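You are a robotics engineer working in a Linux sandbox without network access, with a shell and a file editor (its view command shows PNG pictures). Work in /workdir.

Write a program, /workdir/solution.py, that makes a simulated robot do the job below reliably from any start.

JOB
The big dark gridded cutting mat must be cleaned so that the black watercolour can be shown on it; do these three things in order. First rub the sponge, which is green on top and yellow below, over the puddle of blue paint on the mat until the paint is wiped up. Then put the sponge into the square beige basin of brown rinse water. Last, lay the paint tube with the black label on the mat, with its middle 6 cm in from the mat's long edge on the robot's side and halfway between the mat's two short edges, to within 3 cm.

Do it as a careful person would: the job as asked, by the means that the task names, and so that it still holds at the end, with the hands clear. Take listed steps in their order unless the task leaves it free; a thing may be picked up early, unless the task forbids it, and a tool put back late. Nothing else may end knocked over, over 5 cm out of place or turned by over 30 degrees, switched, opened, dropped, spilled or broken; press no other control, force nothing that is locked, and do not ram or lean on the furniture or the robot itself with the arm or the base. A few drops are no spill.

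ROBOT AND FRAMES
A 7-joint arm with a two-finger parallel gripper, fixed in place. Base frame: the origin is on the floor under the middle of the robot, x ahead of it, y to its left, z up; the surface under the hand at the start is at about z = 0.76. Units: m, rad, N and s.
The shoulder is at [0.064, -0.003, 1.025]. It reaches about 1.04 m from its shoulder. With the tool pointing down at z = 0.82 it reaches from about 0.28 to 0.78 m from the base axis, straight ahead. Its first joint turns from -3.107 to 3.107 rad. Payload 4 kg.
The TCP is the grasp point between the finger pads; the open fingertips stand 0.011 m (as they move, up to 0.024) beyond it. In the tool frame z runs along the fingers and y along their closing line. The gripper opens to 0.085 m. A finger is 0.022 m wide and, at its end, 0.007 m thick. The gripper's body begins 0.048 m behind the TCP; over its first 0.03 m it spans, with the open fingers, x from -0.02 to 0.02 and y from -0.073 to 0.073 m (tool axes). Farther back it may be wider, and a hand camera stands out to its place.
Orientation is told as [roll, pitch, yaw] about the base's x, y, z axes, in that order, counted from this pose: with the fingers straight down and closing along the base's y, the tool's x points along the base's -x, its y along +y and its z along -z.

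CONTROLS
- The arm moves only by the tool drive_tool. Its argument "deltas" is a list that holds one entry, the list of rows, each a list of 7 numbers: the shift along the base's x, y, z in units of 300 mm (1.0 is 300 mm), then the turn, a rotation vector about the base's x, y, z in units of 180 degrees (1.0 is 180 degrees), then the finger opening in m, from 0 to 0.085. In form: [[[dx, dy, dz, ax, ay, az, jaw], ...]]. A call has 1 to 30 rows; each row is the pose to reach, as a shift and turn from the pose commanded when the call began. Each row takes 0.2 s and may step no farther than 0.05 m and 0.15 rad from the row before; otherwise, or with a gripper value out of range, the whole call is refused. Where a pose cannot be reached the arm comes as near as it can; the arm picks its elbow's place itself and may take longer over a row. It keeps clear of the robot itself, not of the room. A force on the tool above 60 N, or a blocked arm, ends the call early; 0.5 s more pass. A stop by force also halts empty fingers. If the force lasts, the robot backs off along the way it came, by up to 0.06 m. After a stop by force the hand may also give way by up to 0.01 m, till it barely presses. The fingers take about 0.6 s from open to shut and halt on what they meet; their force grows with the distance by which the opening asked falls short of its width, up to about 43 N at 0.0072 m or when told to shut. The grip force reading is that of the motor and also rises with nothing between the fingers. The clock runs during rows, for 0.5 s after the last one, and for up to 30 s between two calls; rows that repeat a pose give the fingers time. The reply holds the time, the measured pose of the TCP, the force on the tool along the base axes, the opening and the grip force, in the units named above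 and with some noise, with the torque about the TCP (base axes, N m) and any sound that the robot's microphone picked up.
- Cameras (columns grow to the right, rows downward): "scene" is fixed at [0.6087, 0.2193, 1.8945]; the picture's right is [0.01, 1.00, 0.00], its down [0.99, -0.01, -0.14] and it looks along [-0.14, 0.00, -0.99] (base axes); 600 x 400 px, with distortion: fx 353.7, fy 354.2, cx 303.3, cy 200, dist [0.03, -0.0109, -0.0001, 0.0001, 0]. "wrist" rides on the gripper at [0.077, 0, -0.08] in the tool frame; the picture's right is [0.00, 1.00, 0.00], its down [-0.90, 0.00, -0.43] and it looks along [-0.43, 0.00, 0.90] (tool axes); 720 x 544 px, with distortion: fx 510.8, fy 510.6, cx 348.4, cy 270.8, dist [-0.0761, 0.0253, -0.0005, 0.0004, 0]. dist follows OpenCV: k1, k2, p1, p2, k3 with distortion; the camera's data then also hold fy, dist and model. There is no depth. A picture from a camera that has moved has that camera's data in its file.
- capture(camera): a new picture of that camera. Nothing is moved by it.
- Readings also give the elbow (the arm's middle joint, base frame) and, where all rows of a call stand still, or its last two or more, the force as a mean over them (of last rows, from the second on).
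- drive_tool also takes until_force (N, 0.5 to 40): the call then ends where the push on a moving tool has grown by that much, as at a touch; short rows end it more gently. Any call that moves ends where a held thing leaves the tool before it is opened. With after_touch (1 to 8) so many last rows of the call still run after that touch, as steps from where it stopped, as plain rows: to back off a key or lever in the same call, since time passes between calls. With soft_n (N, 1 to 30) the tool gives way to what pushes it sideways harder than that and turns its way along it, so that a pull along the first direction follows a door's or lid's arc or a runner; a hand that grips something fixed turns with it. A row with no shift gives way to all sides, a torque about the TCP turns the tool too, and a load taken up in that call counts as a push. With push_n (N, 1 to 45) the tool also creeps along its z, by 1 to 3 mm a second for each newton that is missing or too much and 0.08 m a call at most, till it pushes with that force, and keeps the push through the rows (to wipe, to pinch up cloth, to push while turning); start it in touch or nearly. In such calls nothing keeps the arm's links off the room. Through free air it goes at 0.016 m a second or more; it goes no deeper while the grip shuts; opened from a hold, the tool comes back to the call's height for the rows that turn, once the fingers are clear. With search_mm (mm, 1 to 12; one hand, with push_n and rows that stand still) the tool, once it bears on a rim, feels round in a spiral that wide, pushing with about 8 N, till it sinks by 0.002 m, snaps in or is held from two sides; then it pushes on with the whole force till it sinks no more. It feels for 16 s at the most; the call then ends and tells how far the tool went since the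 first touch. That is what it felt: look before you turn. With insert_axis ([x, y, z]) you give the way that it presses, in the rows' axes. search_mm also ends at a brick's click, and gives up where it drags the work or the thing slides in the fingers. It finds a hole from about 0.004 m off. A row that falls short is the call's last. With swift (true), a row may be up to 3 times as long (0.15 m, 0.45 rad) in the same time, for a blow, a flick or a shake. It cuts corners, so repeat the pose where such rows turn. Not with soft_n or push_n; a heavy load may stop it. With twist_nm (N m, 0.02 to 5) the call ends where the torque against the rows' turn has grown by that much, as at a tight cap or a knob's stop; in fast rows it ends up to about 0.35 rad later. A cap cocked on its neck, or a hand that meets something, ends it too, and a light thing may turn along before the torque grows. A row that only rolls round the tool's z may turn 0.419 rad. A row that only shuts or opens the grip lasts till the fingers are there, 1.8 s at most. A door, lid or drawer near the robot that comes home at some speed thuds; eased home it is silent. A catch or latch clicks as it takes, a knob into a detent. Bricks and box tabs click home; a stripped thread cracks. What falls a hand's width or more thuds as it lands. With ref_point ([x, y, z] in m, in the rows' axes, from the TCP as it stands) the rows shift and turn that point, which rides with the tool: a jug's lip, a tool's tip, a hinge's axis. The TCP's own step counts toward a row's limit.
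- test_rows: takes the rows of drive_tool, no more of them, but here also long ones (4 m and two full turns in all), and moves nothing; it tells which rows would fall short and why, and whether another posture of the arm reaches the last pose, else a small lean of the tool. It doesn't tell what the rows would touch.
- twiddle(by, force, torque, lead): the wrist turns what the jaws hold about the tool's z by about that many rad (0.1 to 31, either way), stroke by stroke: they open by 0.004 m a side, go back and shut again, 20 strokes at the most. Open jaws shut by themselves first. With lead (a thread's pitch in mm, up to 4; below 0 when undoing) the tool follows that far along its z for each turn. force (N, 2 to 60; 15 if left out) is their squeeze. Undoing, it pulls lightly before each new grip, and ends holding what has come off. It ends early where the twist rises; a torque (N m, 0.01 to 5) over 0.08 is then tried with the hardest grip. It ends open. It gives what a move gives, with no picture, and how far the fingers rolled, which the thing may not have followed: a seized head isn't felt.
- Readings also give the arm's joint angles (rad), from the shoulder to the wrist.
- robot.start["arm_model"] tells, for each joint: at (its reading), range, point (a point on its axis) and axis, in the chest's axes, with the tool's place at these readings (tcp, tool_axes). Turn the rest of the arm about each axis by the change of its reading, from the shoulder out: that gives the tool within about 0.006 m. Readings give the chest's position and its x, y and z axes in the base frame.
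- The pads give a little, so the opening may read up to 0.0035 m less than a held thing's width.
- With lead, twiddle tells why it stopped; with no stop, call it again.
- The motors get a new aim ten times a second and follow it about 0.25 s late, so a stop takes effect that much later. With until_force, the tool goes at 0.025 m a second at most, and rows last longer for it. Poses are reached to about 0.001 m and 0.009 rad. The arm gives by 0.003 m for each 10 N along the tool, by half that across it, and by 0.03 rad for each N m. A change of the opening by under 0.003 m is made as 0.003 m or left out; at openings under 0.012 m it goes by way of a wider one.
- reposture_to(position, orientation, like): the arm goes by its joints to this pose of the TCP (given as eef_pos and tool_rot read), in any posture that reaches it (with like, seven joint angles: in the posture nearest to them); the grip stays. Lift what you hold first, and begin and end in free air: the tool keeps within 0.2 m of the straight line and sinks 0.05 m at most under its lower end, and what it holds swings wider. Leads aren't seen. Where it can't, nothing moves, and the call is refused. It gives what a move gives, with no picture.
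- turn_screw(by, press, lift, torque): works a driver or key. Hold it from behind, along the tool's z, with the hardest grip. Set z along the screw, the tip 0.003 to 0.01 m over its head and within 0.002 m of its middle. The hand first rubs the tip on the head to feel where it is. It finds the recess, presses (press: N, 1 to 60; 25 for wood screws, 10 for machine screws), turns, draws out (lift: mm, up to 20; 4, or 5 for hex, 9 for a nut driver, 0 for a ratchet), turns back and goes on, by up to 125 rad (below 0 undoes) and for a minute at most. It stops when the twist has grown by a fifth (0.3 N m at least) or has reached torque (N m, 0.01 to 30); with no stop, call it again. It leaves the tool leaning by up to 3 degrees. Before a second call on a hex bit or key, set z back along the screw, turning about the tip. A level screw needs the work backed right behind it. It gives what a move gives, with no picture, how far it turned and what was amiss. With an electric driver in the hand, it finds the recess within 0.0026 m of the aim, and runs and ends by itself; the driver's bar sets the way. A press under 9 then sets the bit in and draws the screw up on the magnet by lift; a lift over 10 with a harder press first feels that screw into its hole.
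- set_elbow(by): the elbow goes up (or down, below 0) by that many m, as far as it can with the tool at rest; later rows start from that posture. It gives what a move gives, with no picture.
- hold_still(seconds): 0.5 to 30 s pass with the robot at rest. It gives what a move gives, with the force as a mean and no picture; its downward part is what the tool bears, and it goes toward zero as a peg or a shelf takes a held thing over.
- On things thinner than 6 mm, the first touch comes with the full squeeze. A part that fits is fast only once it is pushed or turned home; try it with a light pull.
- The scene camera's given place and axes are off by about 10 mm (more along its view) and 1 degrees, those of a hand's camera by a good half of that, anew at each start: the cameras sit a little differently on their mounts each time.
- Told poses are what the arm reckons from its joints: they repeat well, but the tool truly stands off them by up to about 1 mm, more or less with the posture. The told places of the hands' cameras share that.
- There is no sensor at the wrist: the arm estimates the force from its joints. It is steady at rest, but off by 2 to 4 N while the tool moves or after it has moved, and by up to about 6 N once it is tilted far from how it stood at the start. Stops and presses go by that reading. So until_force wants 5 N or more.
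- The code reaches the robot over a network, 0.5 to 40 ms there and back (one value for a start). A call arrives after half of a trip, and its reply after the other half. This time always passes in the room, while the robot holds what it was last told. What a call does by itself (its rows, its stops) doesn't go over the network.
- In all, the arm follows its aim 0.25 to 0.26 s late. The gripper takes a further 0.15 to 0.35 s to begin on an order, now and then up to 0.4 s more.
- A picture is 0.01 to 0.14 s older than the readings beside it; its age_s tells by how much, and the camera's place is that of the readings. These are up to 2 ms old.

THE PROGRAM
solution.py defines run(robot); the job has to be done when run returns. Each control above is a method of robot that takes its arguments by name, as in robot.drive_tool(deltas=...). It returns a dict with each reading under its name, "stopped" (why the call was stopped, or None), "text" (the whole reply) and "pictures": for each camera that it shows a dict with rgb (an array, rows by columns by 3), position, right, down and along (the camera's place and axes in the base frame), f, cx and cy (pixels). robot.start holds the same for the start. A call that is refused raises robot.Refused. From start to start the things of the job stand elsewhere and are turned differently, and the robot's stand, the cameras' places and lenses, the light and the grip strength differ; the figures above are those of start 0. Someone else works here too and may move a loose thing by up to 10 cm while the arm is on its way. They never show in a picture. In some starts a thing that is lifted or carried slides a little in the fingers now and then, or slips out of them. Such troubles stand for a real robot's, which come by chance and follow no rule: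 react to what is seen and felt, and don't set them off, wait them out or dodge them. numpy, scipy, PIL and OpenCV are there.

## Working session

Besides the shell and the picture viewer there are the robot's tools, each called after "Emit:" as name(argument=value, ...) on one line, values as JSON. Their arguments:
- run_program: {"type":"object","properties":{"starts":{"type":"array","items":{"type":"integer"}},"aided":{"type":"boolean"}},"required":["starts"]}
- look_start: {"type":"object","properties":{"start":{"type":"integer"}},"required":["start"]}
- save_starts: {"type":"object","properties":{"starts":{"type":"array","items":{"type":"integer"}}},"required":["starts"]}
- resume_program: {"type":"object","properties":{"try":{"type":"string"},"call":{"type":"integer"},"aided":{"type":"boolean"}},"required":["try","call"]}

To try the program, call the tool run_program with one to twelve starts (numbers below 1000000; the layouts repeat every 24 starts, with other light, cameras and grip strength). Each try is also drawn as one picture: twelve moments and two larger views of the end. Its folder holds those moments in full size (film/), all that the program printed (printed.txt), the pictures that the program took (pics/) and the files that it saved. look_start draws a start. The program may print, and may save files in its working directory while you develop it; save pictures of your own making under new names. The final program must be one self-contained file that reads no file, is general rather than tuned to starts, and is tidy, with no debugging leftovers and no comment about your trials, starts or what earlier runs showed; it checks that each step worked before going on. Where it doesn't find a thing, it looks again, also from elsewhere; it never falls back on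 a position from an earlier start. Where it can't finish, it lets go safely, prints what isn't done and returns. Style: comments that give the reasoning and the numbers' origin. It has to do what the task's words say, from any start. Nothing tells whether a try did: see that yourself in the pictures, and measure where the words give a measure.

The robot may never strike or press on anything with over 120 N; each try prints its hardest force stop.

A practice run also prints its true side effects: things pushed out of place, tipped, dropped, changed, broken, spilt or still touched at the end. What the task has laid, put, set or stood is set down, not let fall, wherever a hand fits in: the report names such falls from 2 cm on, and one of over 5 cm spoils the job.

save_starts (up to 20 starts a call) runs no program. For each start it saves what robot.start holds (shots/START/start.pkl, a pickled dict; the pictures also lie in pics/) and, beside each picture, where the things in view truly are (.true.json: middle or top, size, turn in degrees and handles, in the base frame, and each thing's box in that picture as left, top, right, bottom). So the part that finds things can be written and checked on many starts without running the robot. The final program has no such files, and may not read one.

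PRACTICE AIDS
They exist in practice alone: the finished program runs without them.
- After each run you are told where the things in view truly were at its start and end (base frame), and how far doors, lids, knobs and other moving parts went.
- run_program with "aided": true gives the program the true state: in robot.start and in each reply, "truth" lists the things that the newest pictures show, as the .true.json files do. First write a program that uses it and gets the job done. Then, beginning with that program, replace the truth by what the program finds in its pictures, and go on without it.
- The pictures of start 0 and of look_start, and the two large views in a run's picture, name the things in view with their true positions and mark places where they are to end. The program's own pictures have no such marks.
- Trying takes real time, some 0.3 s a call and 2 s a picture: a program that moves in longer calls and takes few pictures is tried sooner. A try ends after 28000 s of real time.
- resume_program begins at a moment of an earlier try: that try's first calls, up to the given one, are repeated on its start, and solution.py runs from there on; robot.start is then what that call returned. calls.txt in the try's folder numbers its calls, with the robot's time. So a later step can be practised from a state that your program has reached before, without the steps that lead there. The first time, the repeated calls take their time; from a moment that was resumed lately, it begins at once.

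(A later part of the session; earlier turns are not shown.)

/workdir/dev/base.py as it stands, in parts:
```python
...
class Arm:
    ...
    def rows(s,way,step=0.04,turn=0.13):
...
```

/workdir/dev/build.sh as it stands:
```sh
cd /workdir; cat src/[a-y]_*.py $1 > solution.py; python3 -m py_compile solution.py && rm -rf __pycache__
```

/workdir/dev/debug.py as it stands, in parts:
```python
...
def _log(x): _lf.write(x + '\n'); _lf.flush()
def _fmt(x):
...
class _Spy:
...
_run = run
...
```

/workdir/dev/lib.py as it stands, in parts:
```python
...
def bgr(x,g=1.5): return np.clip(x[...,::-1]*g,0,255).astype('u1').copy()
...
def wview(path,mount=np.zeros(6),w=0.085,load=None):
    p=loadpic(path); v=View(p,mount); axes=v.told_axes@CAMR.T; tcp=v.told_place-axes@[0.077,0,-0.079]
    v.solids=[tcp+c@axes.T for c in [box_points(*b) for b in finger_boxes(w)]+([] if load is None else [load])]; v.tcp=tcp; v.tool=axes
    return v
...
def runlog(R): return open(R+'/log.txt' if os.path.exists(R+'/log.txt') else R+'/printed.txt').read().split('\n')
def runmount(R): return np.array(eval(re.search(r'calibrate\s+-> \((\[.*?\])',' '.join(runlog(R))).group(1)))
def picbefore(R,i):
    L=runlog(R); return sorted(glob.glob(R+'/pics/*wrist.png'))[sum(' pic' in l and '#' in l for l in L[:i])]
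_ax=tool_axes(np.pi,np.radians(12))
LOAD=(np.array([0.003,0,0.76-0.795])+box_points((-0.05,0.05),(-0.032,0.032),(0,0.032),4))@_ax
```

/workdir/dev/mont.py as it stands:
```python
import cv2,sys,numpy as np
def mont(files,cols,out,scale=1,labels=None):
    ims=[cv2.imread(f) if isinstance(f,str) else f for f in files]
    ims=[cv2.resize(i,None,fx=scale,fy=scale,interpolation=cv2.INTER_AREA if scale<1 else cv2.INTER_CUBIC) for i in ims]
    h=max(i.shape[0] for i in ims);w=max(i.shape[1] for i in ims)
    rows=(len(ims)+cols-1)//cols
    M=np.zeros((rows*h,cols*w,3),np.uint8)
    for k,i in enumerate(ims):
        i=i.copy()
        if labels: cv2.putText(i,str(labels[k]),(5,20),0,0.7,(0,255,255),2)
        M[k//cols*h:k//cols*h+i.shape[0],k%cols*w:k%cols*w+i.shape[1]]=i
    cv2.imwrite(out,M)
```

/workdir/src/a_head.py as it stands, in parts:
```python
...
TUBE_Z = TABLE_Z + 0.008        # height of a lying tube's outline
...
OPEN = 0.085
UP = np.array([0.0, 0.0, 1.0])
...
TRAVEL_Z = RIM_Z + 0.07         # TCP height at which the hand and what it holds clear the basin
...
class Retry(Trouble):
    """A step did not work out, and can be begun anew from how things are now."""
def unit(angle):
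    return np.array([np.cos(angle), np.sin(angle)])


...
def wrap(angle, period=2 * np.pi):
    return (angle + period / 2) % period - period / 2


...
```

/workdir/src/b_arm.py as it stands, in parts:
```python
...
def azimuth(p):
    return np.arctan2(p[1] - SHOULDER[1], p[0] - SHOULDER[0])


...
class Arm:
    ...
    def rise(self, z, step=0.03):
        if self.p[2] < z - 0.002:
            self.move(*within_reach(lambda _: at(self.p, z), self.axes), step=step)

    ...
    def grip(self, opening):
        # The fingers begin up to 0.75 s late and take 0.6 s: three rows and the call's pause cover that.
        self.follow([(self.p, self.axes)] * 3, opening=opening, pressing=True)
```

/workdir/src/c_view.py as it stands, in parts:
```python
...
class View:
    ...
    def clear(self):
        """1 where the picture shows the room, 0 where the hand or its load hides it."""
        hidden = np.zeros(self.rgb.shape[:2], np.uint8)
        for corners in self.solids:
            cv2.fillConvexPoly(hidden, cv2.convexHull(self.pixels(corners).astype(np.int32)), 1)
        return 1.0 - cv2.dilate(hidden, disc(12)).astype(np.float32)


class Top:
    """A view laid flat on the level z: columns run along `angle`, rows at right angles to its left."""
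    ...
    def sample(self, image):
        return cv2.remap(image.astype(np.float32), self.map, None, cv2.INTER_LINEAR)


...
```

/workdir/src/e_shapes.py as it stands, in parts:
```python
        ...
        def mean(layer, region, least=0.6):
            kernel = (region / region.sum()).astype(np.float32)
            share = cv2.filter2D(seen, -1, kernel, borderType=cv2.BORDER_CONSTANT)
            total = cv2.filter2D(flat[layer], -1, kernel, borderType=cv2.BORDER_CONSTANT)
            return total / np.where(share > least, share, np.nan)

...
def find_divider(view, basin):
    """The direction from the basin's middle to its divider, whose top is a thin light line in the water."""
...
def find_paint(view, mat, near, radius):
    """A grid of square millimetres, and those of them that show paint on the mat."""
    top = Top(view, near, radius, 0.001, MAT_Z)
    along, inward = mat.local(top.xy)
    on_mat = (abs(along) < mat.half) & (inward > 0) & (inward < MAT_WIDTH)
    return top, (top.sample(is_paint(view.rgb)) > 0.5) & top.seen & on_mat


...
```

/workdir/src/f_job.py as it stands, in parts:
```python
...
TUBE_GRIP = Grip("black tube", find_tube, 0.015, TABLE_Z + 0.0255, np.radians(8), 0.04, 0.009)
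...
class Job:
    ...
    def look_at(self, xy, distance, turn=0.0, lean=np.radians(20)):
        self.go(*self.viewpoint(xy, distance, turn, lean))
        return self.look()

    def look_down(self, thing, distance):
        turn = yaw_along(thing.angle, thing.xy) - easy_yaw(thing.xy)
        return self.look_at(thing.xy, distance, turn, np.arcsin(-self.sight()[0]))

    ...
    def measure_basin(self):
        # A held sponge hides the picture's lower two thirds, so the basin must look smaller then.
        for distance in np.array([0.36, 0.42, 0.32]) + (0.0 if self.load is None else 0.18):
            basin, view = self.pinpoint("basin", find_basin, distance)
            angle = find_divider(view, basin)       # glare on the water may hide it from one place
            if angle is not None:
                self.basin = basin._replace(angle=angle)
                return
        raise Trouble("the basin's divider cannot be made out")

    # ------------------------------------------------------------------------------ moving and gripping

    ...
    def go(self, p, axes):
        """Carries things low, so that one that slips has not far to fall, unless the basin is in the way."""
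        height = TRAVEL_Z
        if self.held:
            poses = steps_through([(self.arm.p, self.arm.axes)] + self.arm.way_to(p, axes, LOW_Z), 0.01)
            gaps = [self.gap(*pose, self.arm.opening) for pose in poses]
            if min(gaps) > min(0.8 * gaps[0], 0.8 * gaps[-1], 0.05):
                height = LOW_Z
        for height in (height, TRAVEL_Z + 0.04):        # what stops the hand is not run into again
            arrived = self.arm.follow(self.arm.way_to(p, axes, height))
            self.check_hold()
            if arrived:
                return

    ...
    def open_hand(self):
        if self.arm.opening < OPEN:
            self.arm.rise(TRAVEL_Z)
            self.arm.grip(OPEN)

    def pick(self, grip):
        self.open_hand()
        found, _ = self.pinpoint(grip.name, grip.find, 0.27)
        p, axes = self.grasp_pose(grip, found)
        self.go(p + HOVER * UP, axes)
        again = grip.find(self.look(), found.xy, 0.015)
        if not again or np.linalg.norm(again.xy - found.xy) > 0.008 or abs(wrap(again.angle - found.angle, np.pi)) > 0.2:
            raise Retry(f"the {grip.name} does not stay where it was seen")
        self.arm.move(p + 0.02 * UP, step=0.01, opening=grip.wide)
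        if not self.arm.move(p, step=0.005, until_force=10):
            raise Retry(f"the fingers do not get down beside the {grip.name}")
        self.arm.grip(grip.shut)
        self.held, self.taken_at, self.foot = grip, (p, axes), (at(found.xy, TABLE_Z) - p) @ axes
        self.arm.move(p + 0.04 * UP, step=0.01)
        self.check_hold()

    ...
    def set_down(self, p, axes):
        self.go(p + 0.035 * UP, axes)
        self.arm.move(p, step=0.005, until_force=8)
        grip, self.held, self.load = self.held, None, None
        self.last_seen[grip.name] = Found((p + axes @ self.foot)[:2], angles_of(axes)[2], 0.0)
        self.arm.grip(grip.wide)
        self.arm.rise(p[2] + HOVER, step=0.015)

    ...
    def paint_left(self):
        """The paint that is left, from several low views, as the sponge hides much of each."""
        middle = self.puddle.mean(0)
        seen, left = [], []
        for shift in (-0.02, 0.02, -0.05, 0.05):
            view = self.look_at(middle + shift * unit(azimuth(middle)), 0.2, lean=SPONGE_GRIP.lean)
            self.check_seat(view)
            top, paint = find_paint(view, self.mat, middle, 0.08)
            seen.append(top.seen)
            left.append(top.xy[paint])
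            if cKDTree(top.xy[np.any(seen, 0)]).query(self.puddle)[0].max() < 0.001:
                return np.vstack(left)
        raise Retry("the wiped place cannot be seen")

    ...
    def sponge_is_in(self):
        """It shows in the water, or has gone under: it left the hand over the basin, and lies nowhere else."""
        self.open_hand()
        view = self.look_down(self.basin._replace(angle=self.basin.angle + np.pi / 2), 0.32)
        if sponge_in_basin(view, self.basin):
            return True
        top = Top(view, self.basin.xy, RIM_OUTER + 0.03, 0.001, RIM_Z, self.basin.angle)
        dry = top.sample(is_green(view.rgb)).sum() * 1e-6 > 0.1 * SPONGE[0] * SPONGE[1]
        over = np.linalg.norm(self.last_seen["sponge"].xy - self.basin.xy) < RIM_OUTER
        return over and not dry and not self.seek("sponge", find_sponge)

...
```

View /workdir/dev/m1.png

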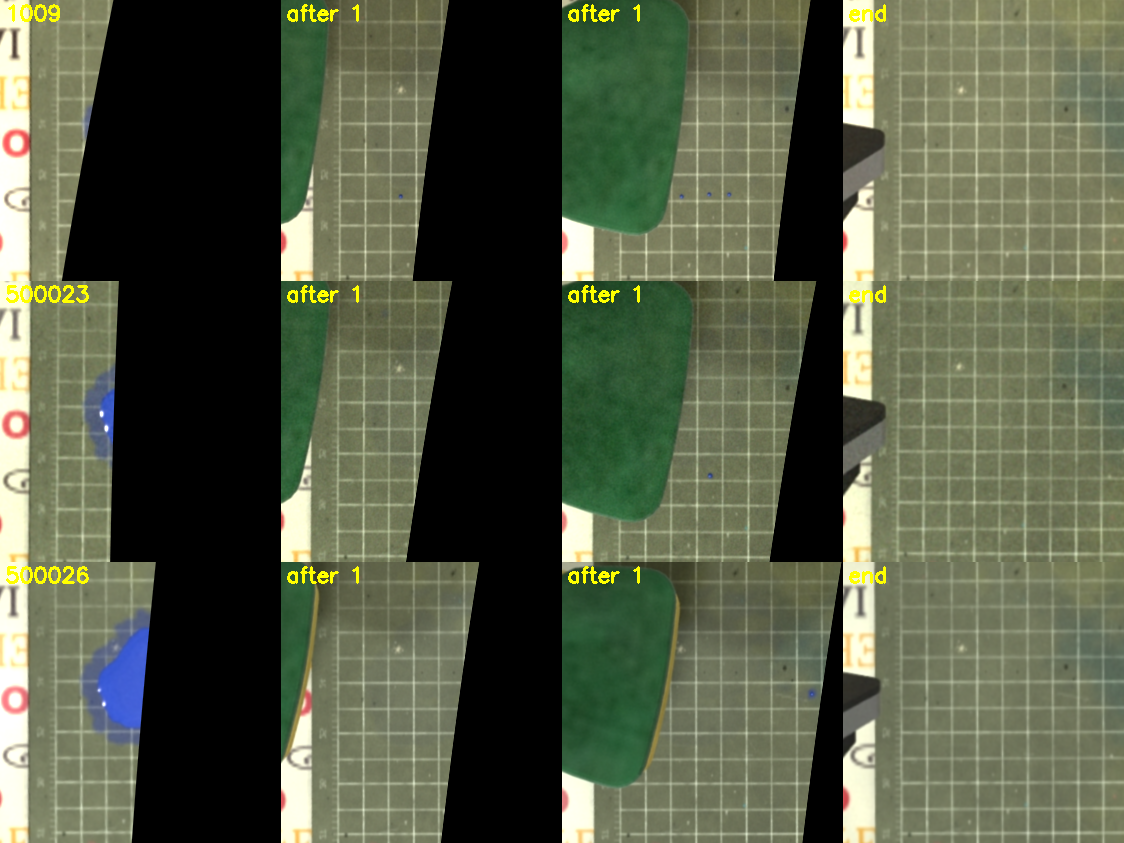

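```bash
cd /workdir && python3 - <<'P'
def rep(a,b):
    global s
    assert s.count(a)==1,(a,s.count(a)); s=s.replace(a,b)
p='src/f_job.py'; s=open(p).read()
rep('''            angle = find_divider(view, basin)       # glare on the water may hide it from one place
            if angle is not None:
                self.basin = basin._replace(angle=angle)
                return
''','''            angle = find_divider(view, basin)       # glare on the water may hide it from one place
            if angle is None and self.basin and np.linalg.norm(basin.xy - self.basin.xy) < 0.01:
                angle = self.basin.angle + wrap(basin.angle - self.basin.angle, np.pi / 2)
            if angle is not None:
                self.basin = basin._replace(angle=angle)
                return view
''')
rep('''        self.arm.move(p + 0.02 * UP, step=0.01, opening=grip.wide)
        if not self.arm.move(p, step=0.005, until_force=10):
            raise Retry(f"the fingers do not get down beside the {grip.name}")
''','''        if not self.arm.move(p, step=0.005, opening=grip.wide, until_force=8):
            self.open_hand()
            self.measure_basin()        # it may have been moved into the hand's way
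            raise Retry(f"the fingers do not get down beside the {grip.name}")
''')
rep('''        if self.arm.opening < OPEN:
            self.arm.rise(TRAVEL_Z)
''','''        self.arm.rise(TRAVEL_Z)
        if self.arm.opening < OPEN:
''')
rep('''        view = self.look_down(self.basin._replace(angle=self.basin.angle + np.pi / 2), 0.32)
''','''        view = self.measure_basin()
''')
rep('''        """The paint that is left, from several low views, as the sponge hides much of each."""
        middle = self.puddle.mean(0)
        seen, left = [], []
        for shift in (-0.02, 0.02, -0.05, 0.05):
            view = self.look_at(middle + shift * unit(azimuth(middle)), 0.2, lean=SPONGE_GRIP.lean)
''','''        """The paint that is left on and round the puddle's place; the sponge hides much of each view."""
        middle = self.puddle.mean(0)
        along = unit(azimuth(middle))
        place = np.vstack([self.puddle - 0.03 * along, self.puddle, self.puddle + 0.03 * along])
        seen, left = [], []
        for shift in (-0.045, 0.0, 0.045, 0.075, -0.075):
            view = self.look_at(middle + shift * along, 0.2, lean=SPONGE_GRIP.lean)
''')
rep('find_paint(view, self.mat, middle, 0.08)','find_paint(view, self.mat, middle, 0.09)')
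rep('.query(self.puddle)[0]','.query(place)[0]')
rep('''        if self.held:
            with suppress(Retry):
                self.set_down(*self.taken_at)
        self.arm.rise(TRAVEL_Z + 0.05)
''','''        """Whatever is still held goes back to where it was taken, and the hand goes clear."""
        if self.held:
            with suppress(Retry):
                self.set_down(*self.taken_at)
        self.arm.rise(TRAVEL_Z + 0.05)
''')
open(p,'w').write(s)
open('dev/fake.py','w').write('''

# ---- fault injection (development only)
_job = []
_init = Job.__init__
def _init2(self, robot): _init(self, robot); _job.append(self)
Job.__init__ = _init2
_plan = {}
def _say(x): _log('FAKE ' + x); print('FAKE', x)
def _shifted(grip):
    def find(view, near, radius):
        f = grip.find(view, near, radius); m = _plan.get('move ' + grip.name)
        if m and m['looks'] > 0 and _plan.get('picking') == grip.name:
            if 'true' not in m: m['true'] = _job[0].last_seen[grip.name]
            m['looks'] -= 1
            return m['true']._replace(xy=m['true'].xy + m['by'], angle=m['true'].angle + m['turn'])
        return f
    return grip._replace(find=find)
SPONGE_GRIP = _shifted(SPONGE_GRIP); TUBE_GRIP = _shifted(TUBE_GRIP)
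_pick = Job.pick
def _pick2(self, grip):
    _plan['picking'] = grip.name; m = _plan.get('move ' + grip.name)
    if m and 'true' not in m:
        m['true'] = self.last_seen[grip.name]; self.last_seen[grip.name] = m['true']._replace(xy=m['true'].xy + m['by'], angle=m['true'].angle + m['turn'])
    try: return _pick(self, grip)
    finally: _plan['picking'] = None
Job.pick = _pick2
_hover = Job.hover_over_basin
def _hover2(self):
    m = _plan.pop('move basin', None)
    if m: self.basin = self.last_seen['basin'] = self.basin._replace(xy=self.basin.xy + m['by'], angle=self.basin.angle + m['turn'])
    return _hover(self)
Job.hover_over_basin = _hover2
class _Fake:
    def __init__(s, r): s.r = r; s.start = r.start; s.Refused = r.Refused
    def __getattr__(s, n): return getattr(s.r, n)
    def drive_tool(s, deltas, **k):
        j = _job[0]; rows = deltas[0]; key = 'slip ' + j.held.name if j.held else None
        if key in _plan and j.arm.p[2] + rows[-1][2] * 0.3 > 0.81 and not k:
            way = np.linalg.norm(np.diff(np.vstack([np.zeros(3), np.array(rows)[:, :3]]), axis=0), axis=1) * 0.3
            if way.sum() > _plan[key]:
                i = int(np.searchsorted(np.cumsum(way), _plan.pop(key))); w = rows[0][6]
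                new = [r[:6] + [w if n < i else min(w + 0.04, 0.085)] for n, r in enumerate((rows + [rows[-1]] * 4)[:min(i + 4, 30)])]
                rep = s.r.drive_tool(deltas=[new]); _say('%s at %s' % (key, rep['eef_pos']))
                rep = s.r.drive_tool(deltas=[[[0] * 6 + [w]] * 3]); rep['stopped'] = 'the held thing left the tool'
                return rep
            _plan[key] -= way.sum()
        return s.r.drive_tool(deltas=deltas, **k)
def run(robot):
    g = np.random.default_rng(int(abs(sum(robot.start['eef_pos']) * 1e4)) + SEED)
    def move(lo=0.02): return dict(by=g.uniform(lo, 0.1) * unit(g.uniform(0, 7)), turn=g.uniform(-0.5, 0.5), looks=int(g.integers(0, 3)))
    PLAN
    for k, v in _plan.items(): _say('%s %s' % (k, _fmt(list(v.values())) if isinstance(v, dict) else '%.2f' % v))
    _run(_Fake(_Spy(robot)))
''')
open('dev/fake.sh','w').write('''cd /workdir
(cat dev/debug.py; python3 -c "import sys; print(open('dev/fake.py').read().replace('SEED',sys.argv[1]).replace('PLAN',sys.argv[2]))" "$1" "$2") > /tmp/fk.py
sh dev/build.sh /tmp/fk.py
''')
P
sh dev/fake.sh 1 "_plan.update({'move sponge': move(), 'move black tube': move(), 'move basin': move(), 'slip sponge': g.uniform(0.02, 1.0), 'slip black tube': g.uniform(0.01, 0.2)})"
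```

```text
(no output)
```

Emit:
run_program(starts=[72,73,74,75,76,77,78,79], aided=true)

```text
start 72: the program ran to its end; ended at 152 s after 92 calls; force stops 0; side effects: none; picture: runs/027_start72/film.png
truly, at the start (base frame, m): sponge middle [0.403, 0.352, 0.776]; brush basin middle [0.493, 0.179, 0.8], turned 140.0 degrees; black paint tube middle [0.316, 0.429, 0.764], turned -45.0 degrees; cutting mat top [0.601, 0.531, 0.762], turned -45.0 degrees
truly, at the end (base frame, m): sponge middle [0.379, 0.429, 0.777]; brush basin middle [0.493, 0.179, 0.8], turned 140.0 degrees; black paint tube middle [0.316, 0.429, 0.764], turned -45.0 degrees; cutting mat top [0.601, 0.531, 0.762], turned -45.0 degrees; tube cap middle [0.341, 0.455, 0.768], turned -45.0 degrees; white paint tube middle [0.249, 0.507, 0.764], turned -25.0 degrees; tube cap middle [0.264, 0.54, 0.768], turned -25.0 degrees
truly, parts that move: watercolour set lid turns from 0 (shut) to 184 (open) degrees: -0 at the start, -0 to -0 on the way, -0 at the end
FAKE move sponge ([0.0284, 0.019], -0.2467, 0)
FAKE move black tube ([-0.0585, -0.0344], -0.2217, 0)
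FAKE move basin ([-0.0391, 0.0084], 0.1695, 2)
FAKE slip sponge 0.36
FAKE slip black tube 0.18
FAKE slip sponge at [0.3818, 0.4367, 0.8665]
retry: paint_left the sponge does not stay in the fingers
retry: rinse the basin does not stay where it was seen
retry: measure_basin the basin cannot be measured
Stopped, as the basin cannot be measured. Not done: putting the sponge into the basin, laying the black tube on the mat.

start 73: the program ran to its end; ended at 201 s after 115 calls; force stops 0; side effects: none; picture: runs/027_start73/film.png
truly, at the start (base frame, m): sponge middle [0.561, 0.299, 0.776]; brush basin middle [0.704, 0.145, 0.8], turned 137.0 degrees; black paint tube middle [0.387, 0.5, 0.764], turned -45.0 degrees; cutting mat top [0.672, 0.601, 0.762], turned -45.0 degrees
truly, at the end (base frame, m): sponge middle [0.72, 0.13, 0.79]; brush basin middle [0.704, 0.145, 0.8], turned 137.0 degrees; black paint tube middle [0.577, 0.505, 0.766], turned -45.0 degrees; cutting mat top [0.672, 0.601, 0.762], turned -45.0 degrees; tube cap middle [0.602, 0.53, 0.77], turned -45.0 degrees; tube cap middle [0.335, 0.611, 0.768], turned -25.0 degrees; white paint tube middle [0.319, 0.578, 0.764], turned -25.0 degrees; dotted tape strip middle [0.873, 0.657, 0.762], turned -45.0 degrees; watercolour set lid middle [0.891, 0.29, 0.779], turned to -0.0 degrees (shut 0.0, open 184.0); pocket watercolour set middle [0.891, 0.29, 0.768], turned -41.0 degrees
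truly, parts that move: watercolour set lid turns from 0 (shut) to 184 (open) degrees: -0 at the start, -0 to -0 on the way, -0 at the end
FAKE move sponge ([0.0546, -0.0626], -0.0145, 2)
FAKE move black tube ([0.0745, 0.0624], 0.3816, 2)
FAKE move basin ([0.0794, 0.0386], 0.3614, 0)
FAKE slip sponge 0.14
FAKE slip black tube 0.04
retry: pick the fingers do not get down beside the sponge
FAKE slip sponge at [0.5101, 0.5297, 0.8264]
retry: rub the sponge does not stay in the fingers
retry: rinse the basin does not stay where it was seen
retry: pick the black tube does not stay in the fingers
FAKE slip black tube at [0.3973, 0.5102, 0.8174]
retry: pick the black tube does not stay in the fingers
Done: paint wiped up, sponge in the basin, black tube on the mat.

start 74: the program ran to its end; ended at 183 s after 102 calls; force stops 0; side effects: none; picture: runs/027_start74/film.png
truly, at the start (base frame, m): sponge middle [0.42, 0.275, 0.776]; brush basin middle [0.757, 0.08, 0.8], turned 61.0 degrees; black paint tube middle [0.387, 0.5, 0.764], turned -45.0 degrees; cutting mat top [0.672, 0.601, 0.762], turned -45.0 degrees
truly, at the end (base frame, m): sponge middle [0.77, 0.288, 0.778]; brush basin middle [0.757, 0.08, 0.8], turned 61.0 degrees; black paint tube middle [0.574, 0.506, 0.766], turned -47.0 degrees; cutting mat top [0.672, 0.601, 0.762], turned -45.0 degrees; tube cap middle [0.6, 0.53, 0.77], turned -47.0 degrees; white paint tube middle [0.319, 0.578, 0.764], turned -25.0 degrees; dotted tape patch middle [0.797, 0.75, 0.762], turned -45.0 degrees; dotted tape strip middle [0.873, 0.657, 0.762], turned -45.0 degrees; watercolour set lid middle [0.891, 0.29, 0.779], turned to -0.0 degrees (shut 0.0, open 184.0)
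truly, parts that move: watercolour set lid turns from 0 (shut) to 184 (open) degrees: -0 at the start, -0 to -0 on the way, -0 at the end
FAKE move sponge ([0.0173, 0.0149], 0.2809, 0)
FAKE move black tube ([-0.0422, -0.027], 0.0193, 1)
FAKE move basin ([0.0347, 0.0619], -0.0066, 0)
FAKE slip sponge 1.00
FAKE slip black tube 0.05
FAKE slip sponge at [0.7754, 0.1525, 0.9208]
retry: rinse the sponge does not stay in the fingers
retry: pick the black tube does not stay where it was seen
FAKE slip black tube at [0.5471, 0.5162, 0.8264]
retry: set_down the black tube does not stay in the fingers
Done: paint wiped up, sponge in the basin, black tube on the mat.

start 75: the program ran to its end; ended at 193 s after 111 calls; force stops 0; side effects: none; picture: runs/027_start75/film.png
truly, at the start (base frame, m): sponge middle [0.544, 0.296, 0.776]; brush basin middle [0.675, 0.145, 0.8], turned -20.0 degrees; black paint tube middle [0.387, 0.5, 0.764], turned -45.0 degrees; cutting mat top [0.672, 0.601, 0.762], turned -45.0 degrees; white paint tube middle [0.319, 0.578, 0.764], turned -25.0 degrees; tube cap middle [0.412, 0.526, 0.768], turned -45.0 degrees; tube cap middle [0.335, 0.611, 0.768], turned -25.0 degrees
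truly, at the end (base frame, m): sponge middle [0.654, 0.151, 0.79]; brush basin middle [0.675, 0.145, 0.8], turned -20.0 degrees; black paint tube middle [0.576, 0.505, 0.766], turned -46.0 degrees; cutting mat top [0.672, 0.601, 0.762], turned -45.0 degrees; tube cap middle [0.602, 0.53, 0.77], turned -46.0 degrees; tube cap middle [0.335, 0.611, 0.768], turned -25.0 degrees; white paint tube middle [0.319, 0.578, 0.764], turned -25.0 degrees; dotted tape patch middle [0.797, 0.75, 0.762], turned -45.0 degrees; dotted tape strip middle [0.873, 0.657, 0.762], turned -45.0 degrees; watercolour set lid middle [0.891, 0.29, 0.779], turned to -0.0 degrees (shut 0.0, open 184.0); pocket watercolour set middle [0.891, 0.29, 0.768], turned -41.0 degrees
truly, parts that move: watercolour set lid turns from 0 (shut) to 184 (open) degrees: -0 at the start, -0 to -0 on the way, -0 at the end
FAKE move sponge ([0.0314, 0.068], 0.0647, 1)
FAKE move black tube ([0.0809, 0.041], -0.2258, 2)
FAKE move basin ([0.0301, 0.0676], 0.0782, 1)
FAKE slip sponge 0.71
FAKE slip black tube 0.20
retry: pick the sponge does not stay where it was seen
FAKE slip sponge at [0.5988, 0.3541, 0.9159]
retry: rinse the sponge does not stay in the fingers
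retry: pick the black tube does not stay in the fingers
FAKE slip black tube at [0.5867, 0.5154, 0.8222]
retry: set_down the black tube does not stay in the fingers
Done: paint wiped up, sponge in the basin, black tube on the mat.

start 76: the program ran to its end; ended at 262 s after 142 calls; force stops 0; side effects: none; picture: runs/027_start76/film.png
truly, at the start (base frame, m): sponge middle [0.325, 0.323, 0.776]; brush basin middle [0.493, 0.128, 0.8], turned 12.0 degrees; black paint tube middle [0.316, 0.429, 0.764], turned -45.0 degrees; cutting mat top [0.601, 0.531, 0.762], turned -45.0 degrees; tube cap middle [0.341, 0.455, 0.768], turned -45.0 degrees
truly, at the end (base frame, m): sponge middle [0.472, 0.123, 0.79]; brush basin middle [0.493, 0.128, 0.8], turned 12.0 degrees; black paint tube middle [0.351, 0.396, 0.764], turned 135.0 degrees; cutting mat top [0.601, 0.531, 0.762], turned -45.0 degrees; tube cap middle [0.264, 0.54, 0.768], turned -25.0 degrees; white paint tube middle [0.249, 0.507, 0.764], turned -25.0 degrees; tube cap middle [0.376, 0.422, 0.768], turned 135.0 degrees
truly, parts that move: watercolour set lid turns from 0 (shut) to 184 (open) degrees: -0 at the start, -0 to -0 on the way, -0 at the end
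FAKE move sponge ([-0.0336, 0.0785], 0.3823, 2)
FAKE move black tube ([-0.0053, -0.0893], 0.2512, 2)
FAKE move basin ([-0.0276, 0.0851], -0.2933, 0)
FAKE slip sponge 0.41
FAKE slip black tube 0.11
retry: pick the sponge does not stay in the fingers
FAKE slip sponge at [0.3558, 0.4017, 0.8667]
retry: paint_left the sponge does not stay in the fingers
retry: rinse the basin does not stay where it was seen
retry: pick the black tube does not stay in the fingers
FAKE slip black tube at [0.4777, 0.4428, 0.8244]
retry: set_down the black tube does not stay in the fingers
retry: pick the black tube is nowhere to be seen
Stopped, as the black tube is nowhere to be seen. Not done: laying the black tube on the mat.

start 77: the program ran to its end; ended at 98 s after 59 calls; force stops 0; side effects: none; picture: runs/027_start77/film.png
truly, at the start (base frame, m): sponge middle [0.464, 0.289, 0.776]; brush basin middle [0.591, 0.075, 0.8], turned 70.0 degrees; black paint tube middle [0.351, 0.394, 0.764], turned -45.0 degrees; cutting mat top [0.636, 0.495, 0.762], turned -45.0 degrees; white paint tube middle [0.284, 0.472, 0.764], turned -25.0 degrees; tube cap middle [0.299, 0.505, 0.768], turned -25.0 degrees; tube cap middle [0.377, 0.419, 0.768], turned -45.0 degrees
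truly, at the end (base frame, m): sponge middle [0.595, 0.124, 0.838]; brush basin middle [0.591, 0.075, 0.8], turned 70.0 degrees; black paint tube middle [0.351, 0.394, 0.764], turned -45.0 degrees; cutting mat top [0.636, 0.495, 0.762], turned -45.0 degrees; watercolour set lid middle [0.855, 0.184, 0.779], turned to -0.0 degrees (shut 0.0, open 184.0); pocket watercolour set middle [0.856, 0.184, 0.768], turned -41.0 degrees; empty half pan middle [0.905, 0.078, 0.767], turned -63.0 degrees; empty half pan middle [0.94, 0.114, 0.767], turned -33.0 degrees
truly, parts that move: watercolour set lid turns from 0 (shut) to 184 (open) degrees: -0 at the start, -0 to -0 on the way, -0 at the end
FAKE move sponge ([-0.0592, -0.0193], 0.0644, 2)
FAKE move black tube ([0.0844, 0.0014], 0.3607, 1)
FAKE move basin ([0.0259, 0.0377], 0.1390, 2)
FAKE slip sponge 0.83
FAKE slip black tube 0.13
retry: pick the sponge does not stay in the fingers
FAKE slip sponge at [0.5987, 0.1166, 0.9193]
retry: rinse the sponge does not stay in the fingers
retry: measure_basin the basin's divider cannot be made out
Stopped, as the basin's divider cannot be made out. Not done: putting the sponge into the basin, laying the black tube on the mat.

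start 78: the program ran to its end; ended at 207 s after 103 calls; force stops 0; side effects: tube black was dropped, not set down; picture: runs/027_start78/film.png
truly, at the start (base frame, m): sponge middle [0.368, 0.22, 0.776]; brush basin middle [0.576, 0.211, 0.8], turned 44.0 degrees; black paint tube middle [0.387, 0.429, 0.764], turned -45.0 degrees; cutting mat top [0.672, 0.531, 0.762], turned -45.0 degrees
truly, at the end (base frame, m): sponge middle [0.559, 0.197, 0.79]; brush basin middle [0.576, 0.211, 0.8], turned 44.0 degrees; black paint tube middle [0.404, 0.402, 0.764], turned -159.0 degrees; cutting mat top [0.672, 0.531, 0.762], turned -45.0 degrees; tube cap middle [0.335, 0.54, 0.768], turned -25.0 degrees; white paint tube middle [0.32, 0.507, 0.764], turned -25.0 degrees; tube cap middle [0.392, 0.436, 0.768], turned -159.0 degrees
truly, parts that move: watercolour set lid turns from 0 (shut) to 184 (open) degrees: -0 at the start, -0 to -0 on the way, -0 at the end
FAKE move sponge ([-0.0524, 0.0364], -0.1970, 0)
FAKE move black tube ([0.0057, -0.071], 0.2289, 0)
FAKE move basin ([-0.005, 0.0257], -0.0037, 1)
FAKE slip sponge 0.09
FAKE slip black tube 0.12
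FAKE slip sponge at [0.4493, 0.3937, 0.8299]
retry: rub the sponge does not stay in the fingers
retry: rinse the basin does not stay where it was seen
FAKE slip black tube at [0.5124, 0.4394, 0.9089]
retry: set_down the black tube does not stay in the fingers
retry: pick the black tube is nowhere to be seen
Stopped, as the black tube is nowhere to be seen. Not done: laying the black tube on the mat.

start 79: the program ran to its end; ended at 211 s after 106 calls; force stops 0; side effects: none; picture: runs/027_start79/film.png
truly, at the start (base frame, m): sponge middle [0.25, 0.303, 0.776]; brush basin middle [0.61, 0.083, 0.8], turned -93.0 degrees; black paint tube middle [0.316, 0.429, 0.764], turned -45.0 degrees; cutting mat top [0.601, 0.53, 0.762], turned -45.0 degrees; white paint tube middle [0.249, 0.507, 0.764], turned -25.0 degrees; tube cap middle [0.264, 0.54, 0.768], turned -25.0 degrees
truly, at the end (base frame, m): sponge middle [0.611, 0.104, 0.79]; brush basin middle [0.61, 0.083, 0.8], turned -93.0 degrees; black paint tube middle [0.309, 0.437, 0.764], turned 127.0 degrees; cutting mat top [0.601, 0.53, 0.762], turned -45.0 degrees; tube cap middle [0.264, 0.54, 0.768], turned -25.0 degrees; white paint tube middle [0.249, 0.507, 0.764], turned -25.0 degrees; tube cap middle [0.338, 0.458, 0.768], turned 127.0 degrees
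truly, parts that move: watercolour set lid turns from 0 (shut) to 184 (open) degrees: -0 at the start, -0 to -0 on the way, -0 at the end
FAKE move sponge ([0.0867, -0.0052], 0.4602, 0)
FAKE move black tube ([0.0845, 0.0493], -0.0634, 1)
FAKE move basin ([0.0574, 0.0269], 0.2261, 0)
FAKE slip sponge 0.81
FAKE slip black tube 0.05
FAKE slip sponge at [0.5912, 0.1995, 0.9173]
retry: rinse the sponge does not stay in the fingers
retry: pick the black tube does not stay where it was seen
FAKE slip black tube at [0.4793, 0.4444, 0.8254]
retry: set_down the black tube does not stay in the fingers
retry: pick the black tube is nowhere to be seen
Stopped, as the black tube is nowhere to be seen. Not done: laying the black tube on the mat.
```

```bash
cd /workdir && sed -n '/> rinse/,$p' runs/027_start72/log.txt | grep -vE "pic$|seat" | cut -c1-140 | head -50; sed -n '/> rinse/,/lay_tube/p' runs/027_start74/log.txt | grep -vE "pic$|seat" | cut -c1-170 | head -24; cd dev; cat > pk.py <<'P'
# pk.py run:call run:call ...  -> montage of the picture taken at that call
from lib import *
ims=[];lab=[]
for a in sys.argv[1:]:
    r,c=a.split(':'); R=glob.glob('/workdir/runs/'+r)[0]; L=runlog(R)
    j=[i for i,l in enumerate(L) if ' pic' in l and '#' in l]
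    if c.startswith('@'):
        k,n=c[1:].split('+'); i0=[i for i,l in enumerate(L) if re.search(k,l)][0]; i=[x for x in j if x>i0][int(n)]
    elif c.startswith('-'): i=j[int(c)]
    else: i=[x for x in j if '#%s '%c in L[x]][0]
    ims.append(np.clip(cv2.imread(picbefore(R,i+1))*1.5,0,255).astype('u1')); lab.append(R.split('start')[-1]+L[i].split()[0])
mont(ims,4 if len(ims)>6 else 3,'m1.png',0.55 if len(ims)>6 else 0.7,lab)
P
python3 pk.py 027_start72:-1 "027_start74:@FAKE slip sponge at+1" "027_start74:@FAKE slip sponge at+2" 027_start77:-1 "027_start76:@FAKE slip black tube at+0" "027_start78:@FAKE slip black tube at+0" "027_start79:@FAKE slip black tube at+0" "027_start79:@FAKE slip black tube at+4"
```

```text
> rinse 
  #60 drive(10) t112 [0.4438, 0.1718, 0.9202] F[0.8, 0.9, -1.6] w0.0479/4.4 {sponge [0.446, 0.176, 0.896] 0.913 rel[0, 0, 25]}
  find_basin [0.453, 0.1878] 0.0300 [2.6043] -> F(0.4890 0.1776 143 s0.76)  [0.9s]
  > measure_basin 
    #62 drive(13) t116 [0.3921, 0.2242, 1.2174] F[1.3, 0.5, -1.1] w0.0479/4.6 {sponge [0.394, 0.223, 1.192] 1.212 rel[0, 0, 25]}
    find_basin [0.453, 0.1878] 0.0500 -> F(0.4920 0.1790 140 s1.08)  [1.1s]
    #64 drive(2) t118 [0.4384, 0.2246, 1.2173] F[-1.1, -1.5, -1.6] w0.0479/4.6 {sponge [0.44, 0.224, 1.192] 1.212 rel[-1, 0, 25]}
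    find_basin [0.492, 0.179] 0.0500 -> F(0.5048 0.1689 140 s1.11)  [1.0s]
    find_divider F(0.5048 0.1689 140 s1.11) -> None  [0.0s]
    #66 drive(2) t120 [0.4472, 0.2169, 1.2606] F[1.0, 0.7, -0.3] w0.0479/4.4 {sponge [0.449, 0.216, 1.236] 1.255 rel[0, 0, 25]}
    find_basin [0.5048, 0.1689] 0.0500 -> F(0.5110 0.1634 140 s0.97)  [1.1s]
    find_divider F(0.5110 0.1634 140 s0.97) -> None  [0.0s]
    #68 drive(3) t123 [0.4577, 0.2097, 1.1765] F[2.3, -0.3, -1.2] w0.0479/4.1 {sponge [0.459, 0.208, 1.152] 1.171 rel[-1, 0, 25]}
    find_basin [0.511, 0.1634] 0.0500 -> F(0.5271 0.1499 140 s0.85)  [0.9s]
    #70 drive(1) t124 [0.474, 0.1955, 1.1771] F[0.9, 0.5, -2.1] w0.0479/4.0 {sponge [0.476, 0.194, 1.152] 1.171 rel[0, 0, 25]}
    find_basin [0.5271, 0.1499] 0.0500 -> F(0.4929 0.1796 140 s0.76)  [0.8s]
    #72 drive(2) t126 [0.4393, 0.2255, 1.1766] F[0.5, 0.8, -0.8] w0.0479/4.7 {sponge [0.441, 0.224, 1.152] 1.171 rel[0, 0, 25]}
    find_basin [0.4929, 0.1796] 0.0500 -> F(0.5118 0.1633 140 s0.92)  [0.7s]
    #74 drive(1) t128 [0.4587, 0.2096, 1.1764] F[0.7, 1.1, -2.5] w0.0479/4.7 {sponge [0.46, 0.208, 1.151] 1.17 rel[-1, 0, 25]}
    find_basin [0.5118, 0.1633] 0.0500 -> F(0.5266 0.1504 140 s0.83)  [1.0s]
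    find_divider F(0.5266 0.1504 140 s0.83) -> -0.7069  [0.0s]
  measure_basin  -> V  [7.0s]
  RETRY the basin does not stay where it was seen
> rinse 
  #76 drive(13) t132 [0.5162, 0.1382, 0.9198] F[1.0, 0.6, -0.7] w0.0479/3.9 {sponge [0.519, 0.143, 0.895] 0.913 rel[0, -1, 25]}
  find_basin [0.5266, 0.1504] 0.0300 [-0.7069] -> F(0.5044 0.1673 -39 s0.87)  [0.8s]
  > measure_basin 
    #78 drive(13) t136 [0.4725, 0.1969, 1.2174] F[0.7, 0.4, -2.9] w0.0479/4.3 {sponge [0.474, 0.195, 1.192] 1.212 rel[0, 1, 26]}
    find_basin [0.5266, 0.1504] 0.0500 -> F(0.4923 0.1794 140 s0.77)  [0.6s]
    #80 drive(2) t137 [0.4388, 0.2256, 1.2165] F[-0.3, 0.8, -1.4] w0.0479/4.6 {sponge [0.441, 0.224, 1.191] 1.211 rel[0, 0, 26]}
    find_basin [0.4923, 0.1794] 0.0500 -> F(0.5113 0.1638 140 s0.92)  [0.6s]
    #82 drive(1) t139 [0.4584, 0.2103, 1.2166] F[0.3, 0.8, -1.7] w0.0479/4.2 {sponge [0.46, 0.209, 1.192] 1.211 rel[0, 0, 25]}
    find_basin [0.5113, 0.1638] 0.0500 -> F(0.4925 0.1799 140 s0.80)  [1.0s]
    #84 drive(1) t140 [0.4392, 0.2259, 1.2166] F[1.2, 0.8, -1.9] w0.0479/4.0 {sponge [0.441, 0.224, 1.192] 1.211 rel[0, 0, 25]}
    find_basin [0.4925, 0.1799] 0.0500 -> F(0.5107 0.1643 140 s0.93)  [0.8s]
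    #86 drive(1) t142 [0.4575, 0.2102, 1.217] F[-0.2, 0.1, -1.5] w0.0479/4.4 {sponge [0.459, 0.209, 1.192] 1.211 rel[-1, 0, 25]}
    find_basin [0.5107, 0.1643] 0.0500 -> F(0.5269 0.1501 140 s0.86)  [0.6s]
    RETRY the basin cannot be measured
> let_go 
  > set_down [0.3761, 0.4236, 0.795] rly[0, 12, -123]
    #88 drive(13) t146 [0.376, 0.4241, 0.8296] F[1.4, 1.2, -1.1] w0.0479/4.1 {sponge [0.379, 0.429, 0.805] 0.823 rel[1, 0, 25]}
    #89 drive(8) t148 [0.3771, 0.4249, 0.7971] F[-0.4, -0.3, 3.5] w0.0483/5.6 {sponge [0.379, 0.43, 0.777] 0.794 rel[1, -1, 21]}
    #90 drive(3) t150 [0.3771, 0.4241, 0.7951] F[0.5, -0.4, 0.0] w0.0805/0.1
    #91 drive(4) t151 [0.3769, 0.4236, 0.8554] F[-0.5, -0.4, 0.1] w0.0805/0.1
  #92 drive(4) t152 [0.3764, 0.4239, 0.9607] F[0.3, 0.9, 0.3] w0.0805/0.0
> rinse 
  #40 drive(15) t82 [0.7754, 0.1525, 0.9208] F[0.1, 0.3, -2.0] w0.0849/0.1 {sponge [0.77, 0.288, 0.778] 0.794}
FAKE slip sponge at [0.7754, 0.1525, 0.9208]
  #41 drive(3) t84 [0.7753, 0.1519, 0.9205] F[0.9, -0.2, -2.1] w0.0468/0.0
  RETRY the sponge does not stay in the fingers
> rinse 
  #42 drive(3) t86 [0.7752, 0.1518, 0.9204] F[0.8, -0.2, -2.2] w0.0849/0.1
  > measure_basin 
    #43 drive(13) t90 [0.7731, 0.1138, 1.0161] F[1.4, -0.7, -0.9] w0.0849/0.1
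    find_basin [0.7907, 0.1441] 0.0500 -> None  [0.9s]
    find_basin [0.7907, 0.1441] 0.1300 -> F(0.7571 0.0814 61 s0.98)  [0.9s]
    #45 drive(2) t93 [0.74, 0.0507, 1.0147] F[3.3, 1.1, -1.7] w0.0849/0.0
    find_basin [0.7571, 0.0814] 0.0500 -> F(0.7571 0.0821 61 s0.92)  [1.1s]
    find_divider F(0.7571 0.0821 61 s0.92) -> 1.0734  [0.0s]
  measure_basin  -> V  [3.0s]
  sponge_in_basin F(0.7571 0.0821 61 s0.92) -> False  [0.0s]
  > seek sponge 
    #47 drive(7) t96 [0.7645, 0.1506, 1.0175] F[1.1, -0.4, 0.6] w0.0849/0.0
    find_sponge [0.7795, 0.1537] 0.2000 -> None  [0.4s]
    #49 drive(9) t99 [0.7462, 0.1419, 1.0758] F[1.3, 1.6, -0.9] w0.0849/0.2
    find_sponge [0.7767, 0.1573] 0.2000 -> None  [0.4s]
    #51 drive(16) t103 [0.7449, 0.1507, 1.0751] F[1.7, 1.5, -0.9] w0.0849/0.1
    find_sponge [0.7784, 0.15] 0.2000 -> None  [0.4s]
    #53 drive(14) t108 [0.3904, 0.4615, 1.0971] F[0.0, 1.0, -1.2] w0.0849/0.1
```

View /workdir/dev/m1.png

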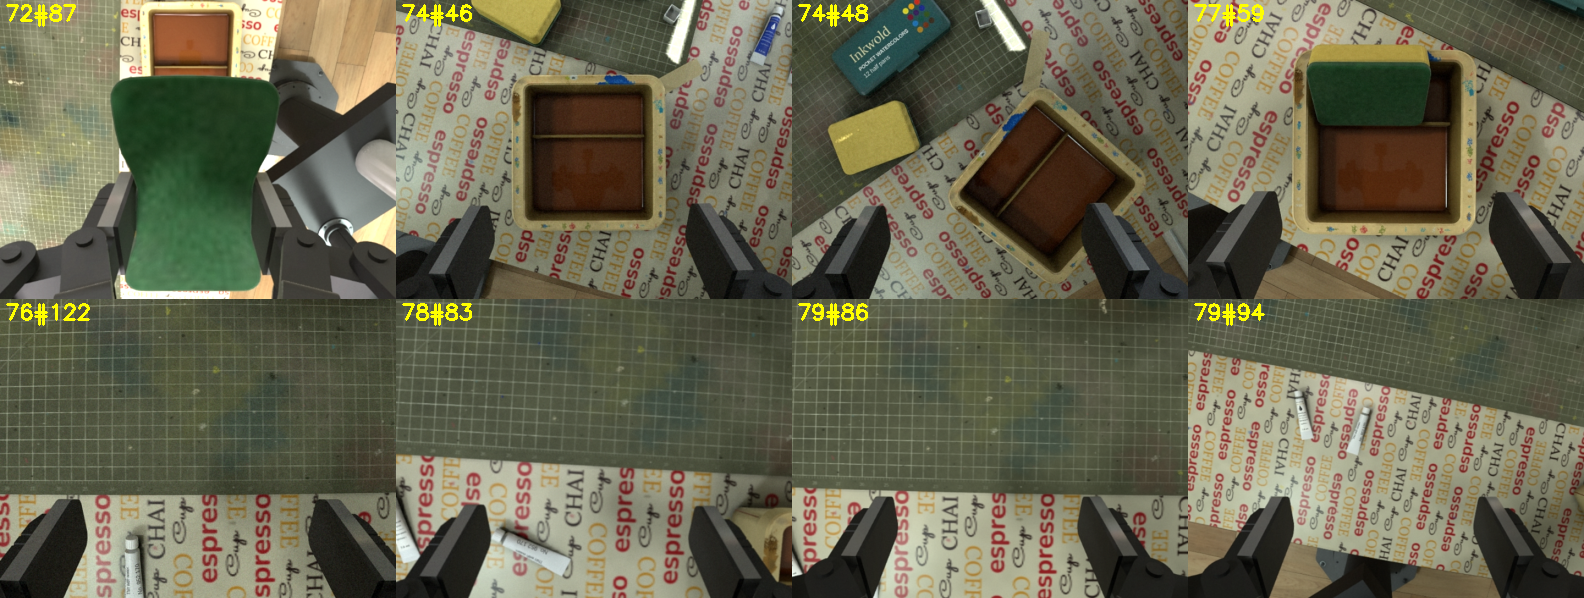

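```bash
cd /workdir && tail -3 runs/027_start7[689]/calls.txt | cut -c1-100; cat > /tmp/exp.py <<'P'

def run(robot):
    job=Job(robot); job.arm.opening=0.085
    r=robot.hold_still(seconds=0.5)
    for xy,d in (((0.33,0.45),0.36),((0.36,0.41),0.27),((0.27,0.5),0.27),((0.4,0.45),0.42)):
        job.look_at(np.array(xy),d,0.0,np.radians(25))
P
sh dev/build.sh /tmp/exp.py
```

```text
tail: option used in invalid context -- 3
```

```bash
cd /workdir && for s in 76 78 79; do tail -n 1 runs/027_start$s/calls.txt | cut -c1-100; grep -n "FAKE slip black tube at" -A3 runs/027_start$s/log.txt | cut -c1-120; done
```

```text
142 262.3 s capture
211:FAKE slip black tube at [0.4777, 0.4428, 0.8244]
212-    #118 drive(3) t191 [0.4771, 0.4422, 0.8249] F[0.0, -0.4, 1.1] w0.0096/0.0
213-    RETRY the black tube does not stay in the fingers
214-> lay_tube 
103 207.4 s capture
151:FAKE slip black tube at [0.5124, 0.4394, 0.9089]
152-    #80 drive(3) t142 [0.5111, 0.4402, 0.909] F[0.2, -0.7, -0.3] w0.0088/0.1
153-    RETRY the black tube does not stay in the fingers
154-> lay_tube 
106 211.1 s capture
157:FAKE slip black tube at [0.4793, 0.4444, 0.8254]
158-    #82 drive(3) t145 [0.4791, 0.4444, 0.8253] F[-2.0, -1.6, 1.0] w0.0088/0.0
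159-    RETRY the black tube does not stay in the fingers
160-> lay_tube 
```

Emit:
resume_program(try="027_start78", call=81, aided=true)

```text
start 78: the program crashed; ended at 144 s after 0 calls; force stops 0; side effects: tube black was dropped, not set down; picture: runs/028_start78/film.png
truly, at the start (base frame, m): sponge middle [0.368, 0.22, 0.776]; brush basin middle [0.576, 0.211, 0.8], turned 44.0 degrees; black paint tube middle [0.387, 0.429, 0.764], turned -45.0 degrees; cutting mat top [0.672, 0.531, 0.762], turned -45.0 degrees
truly, at the end (base frame, m): sponge middle [0.559, 0.197, 0.789]; brush basin middle [0.576, 0.211, 0.8], turned 44.0 degrees; black paint tube middle [0.404, 0.402, 0.764], turned -159.0 degrees; cutting mat top [0.672, 0.531, 0.762], turned -45.0 degrees; tube cap middle [0.392, 0.436, 0.768], turned -159.0 degrees; tube cap middle [0.335, 0.54, 0.768], turned -25.0 degrees; white paint tube middle [0.32, 0.507, 0.764], turned -25.0 degrees; dotted tape patch middle [0.797, 0.679, 0.762], turned -45.0 degrees; dotted tape strip middle [0.873, 0.586, 0.762], turned -45.0 degrees
truly, parts that move: watercolour set lid turns from 0 (shut) to 184 (open) degrees: -0 at the start, -0 to -0 on the way, -0 at the end
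Traceback (most recent call last):
  File "solution.py", line 1004, in run
    job=Job(robot); job.arm.opening=0.085
  File "solution.py", line 600, in __init__
    camera = View(robot.start["pictures"]["wrist"])
                  ~~~~~~~~~~~~~~~~~~~~~~~^^^^^^^^^
KeyError: 'wrist'
```

Emit:
resume_program(try="027_start79", call=84, aided=true)

```text
start 79: the program crashed; ended at 148 s after 0 calls; force stops 0; side effects: none; picture: runs/029_start79/film.png
truly, at the start (base frame, m): sponge middle [0.25, 0.303, 0.776]; brush basin middle [0.61, 0.083, 0.8], turned -93.0 degrees; black paint tube middle [0.316, 0.429, 0.764], turned -45.0 degrees; cutting mat top [0.601, 0.53, 0.762], turned -45.0 degrees; white paint tube middle [0.249, 0.507, 0.764], turned -25.0 degrees; tube cap middle [0.264, 0.54, 0.768], turned -25.0 degrees
truly, at the end (base frame, m): sponge middle [0.611, 0.104, 0.789]; brush basin middle [0.61, 0.083, 0.8], turned -93.0 degrees; black paint tube middle [0.309, 0.437, 0.764], turned 127.0 degrees; cutting mat top [0.601, 0.53, 0.762], turned -45.0 degrees; tube cap middle [0.264, 0.54, 0.768], turned -25.0 degrees; white paint tube middle [0.249, 0.507, 0.764], turned -25.0 degrees; dotted tape patch middle [0.727, 0.679, 0.762], turned -45.0 degrees; dotted tape strip middle [0.803, 0.586, 0.762], turned -45.0 degrees; paper towel roll middle [0.755, 0.753, 0.804], turned -28.0 degrees; watercolour set lid middle [0.82, 0.219, 0.779], turned to -0.0 degrees (shut 0.0, open 184.0); pocket watercolour set middle [0.82, 0.219, 0.768], turned -41.0 degrees
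truly, parts that move: watercolour set lid turns from 0 (shut) to 184 (open) degrees: -0 at the start, -0 to -0 on the way, -0 at the end
Traceback (most recent call last):
  File "solution.py", line 1004, in run
    job=Job(robot); job.arm.opening=0.085
  File "solution.py", line 600, in __init__
    camera = View(robot.start["pictures"]["wrist"])
                  ~~~~~~~~~~~~~~~~~~~~~~~^^^^^^^^^
KeyError: 'wrist'
```

```bash
cd /workdir/dev && python3 - <<'P'
from lib import *
ims=[]
for R,O,c in ((glob.glob('/workdir/runs/028*')[0],'027_start78',(0.36,0.45)),(glob.glob('/workdir/runs/029*')[0],'027_start79',(0.29,0.46))):
    m=runmount('/workdir/runs/'+O); F=sorted(glob.glob(R+'/pics/*wrist.png')); print(F)
    for f in F[-4:-1]:
        v=wview(f,m); ims.append(bgr(Top(v,np.array(c),0.1,0.0004,TUBE_Z,np.pi/4).sample(v.rgb),1.4))
mont(ims,3,'m1.png',1.0,['']*len(ims))
P
```

```text
[]
[]Traceback (most recent call last):
  File "<stdin>", line 7, in <module>
  File "/workdir/dev/mont.py", line 5, in mont
    h=max(i.shape[0] for i in ims);w=max(i.shape[1] for i in ims)
ValueError: max() iterable argument is empty
```

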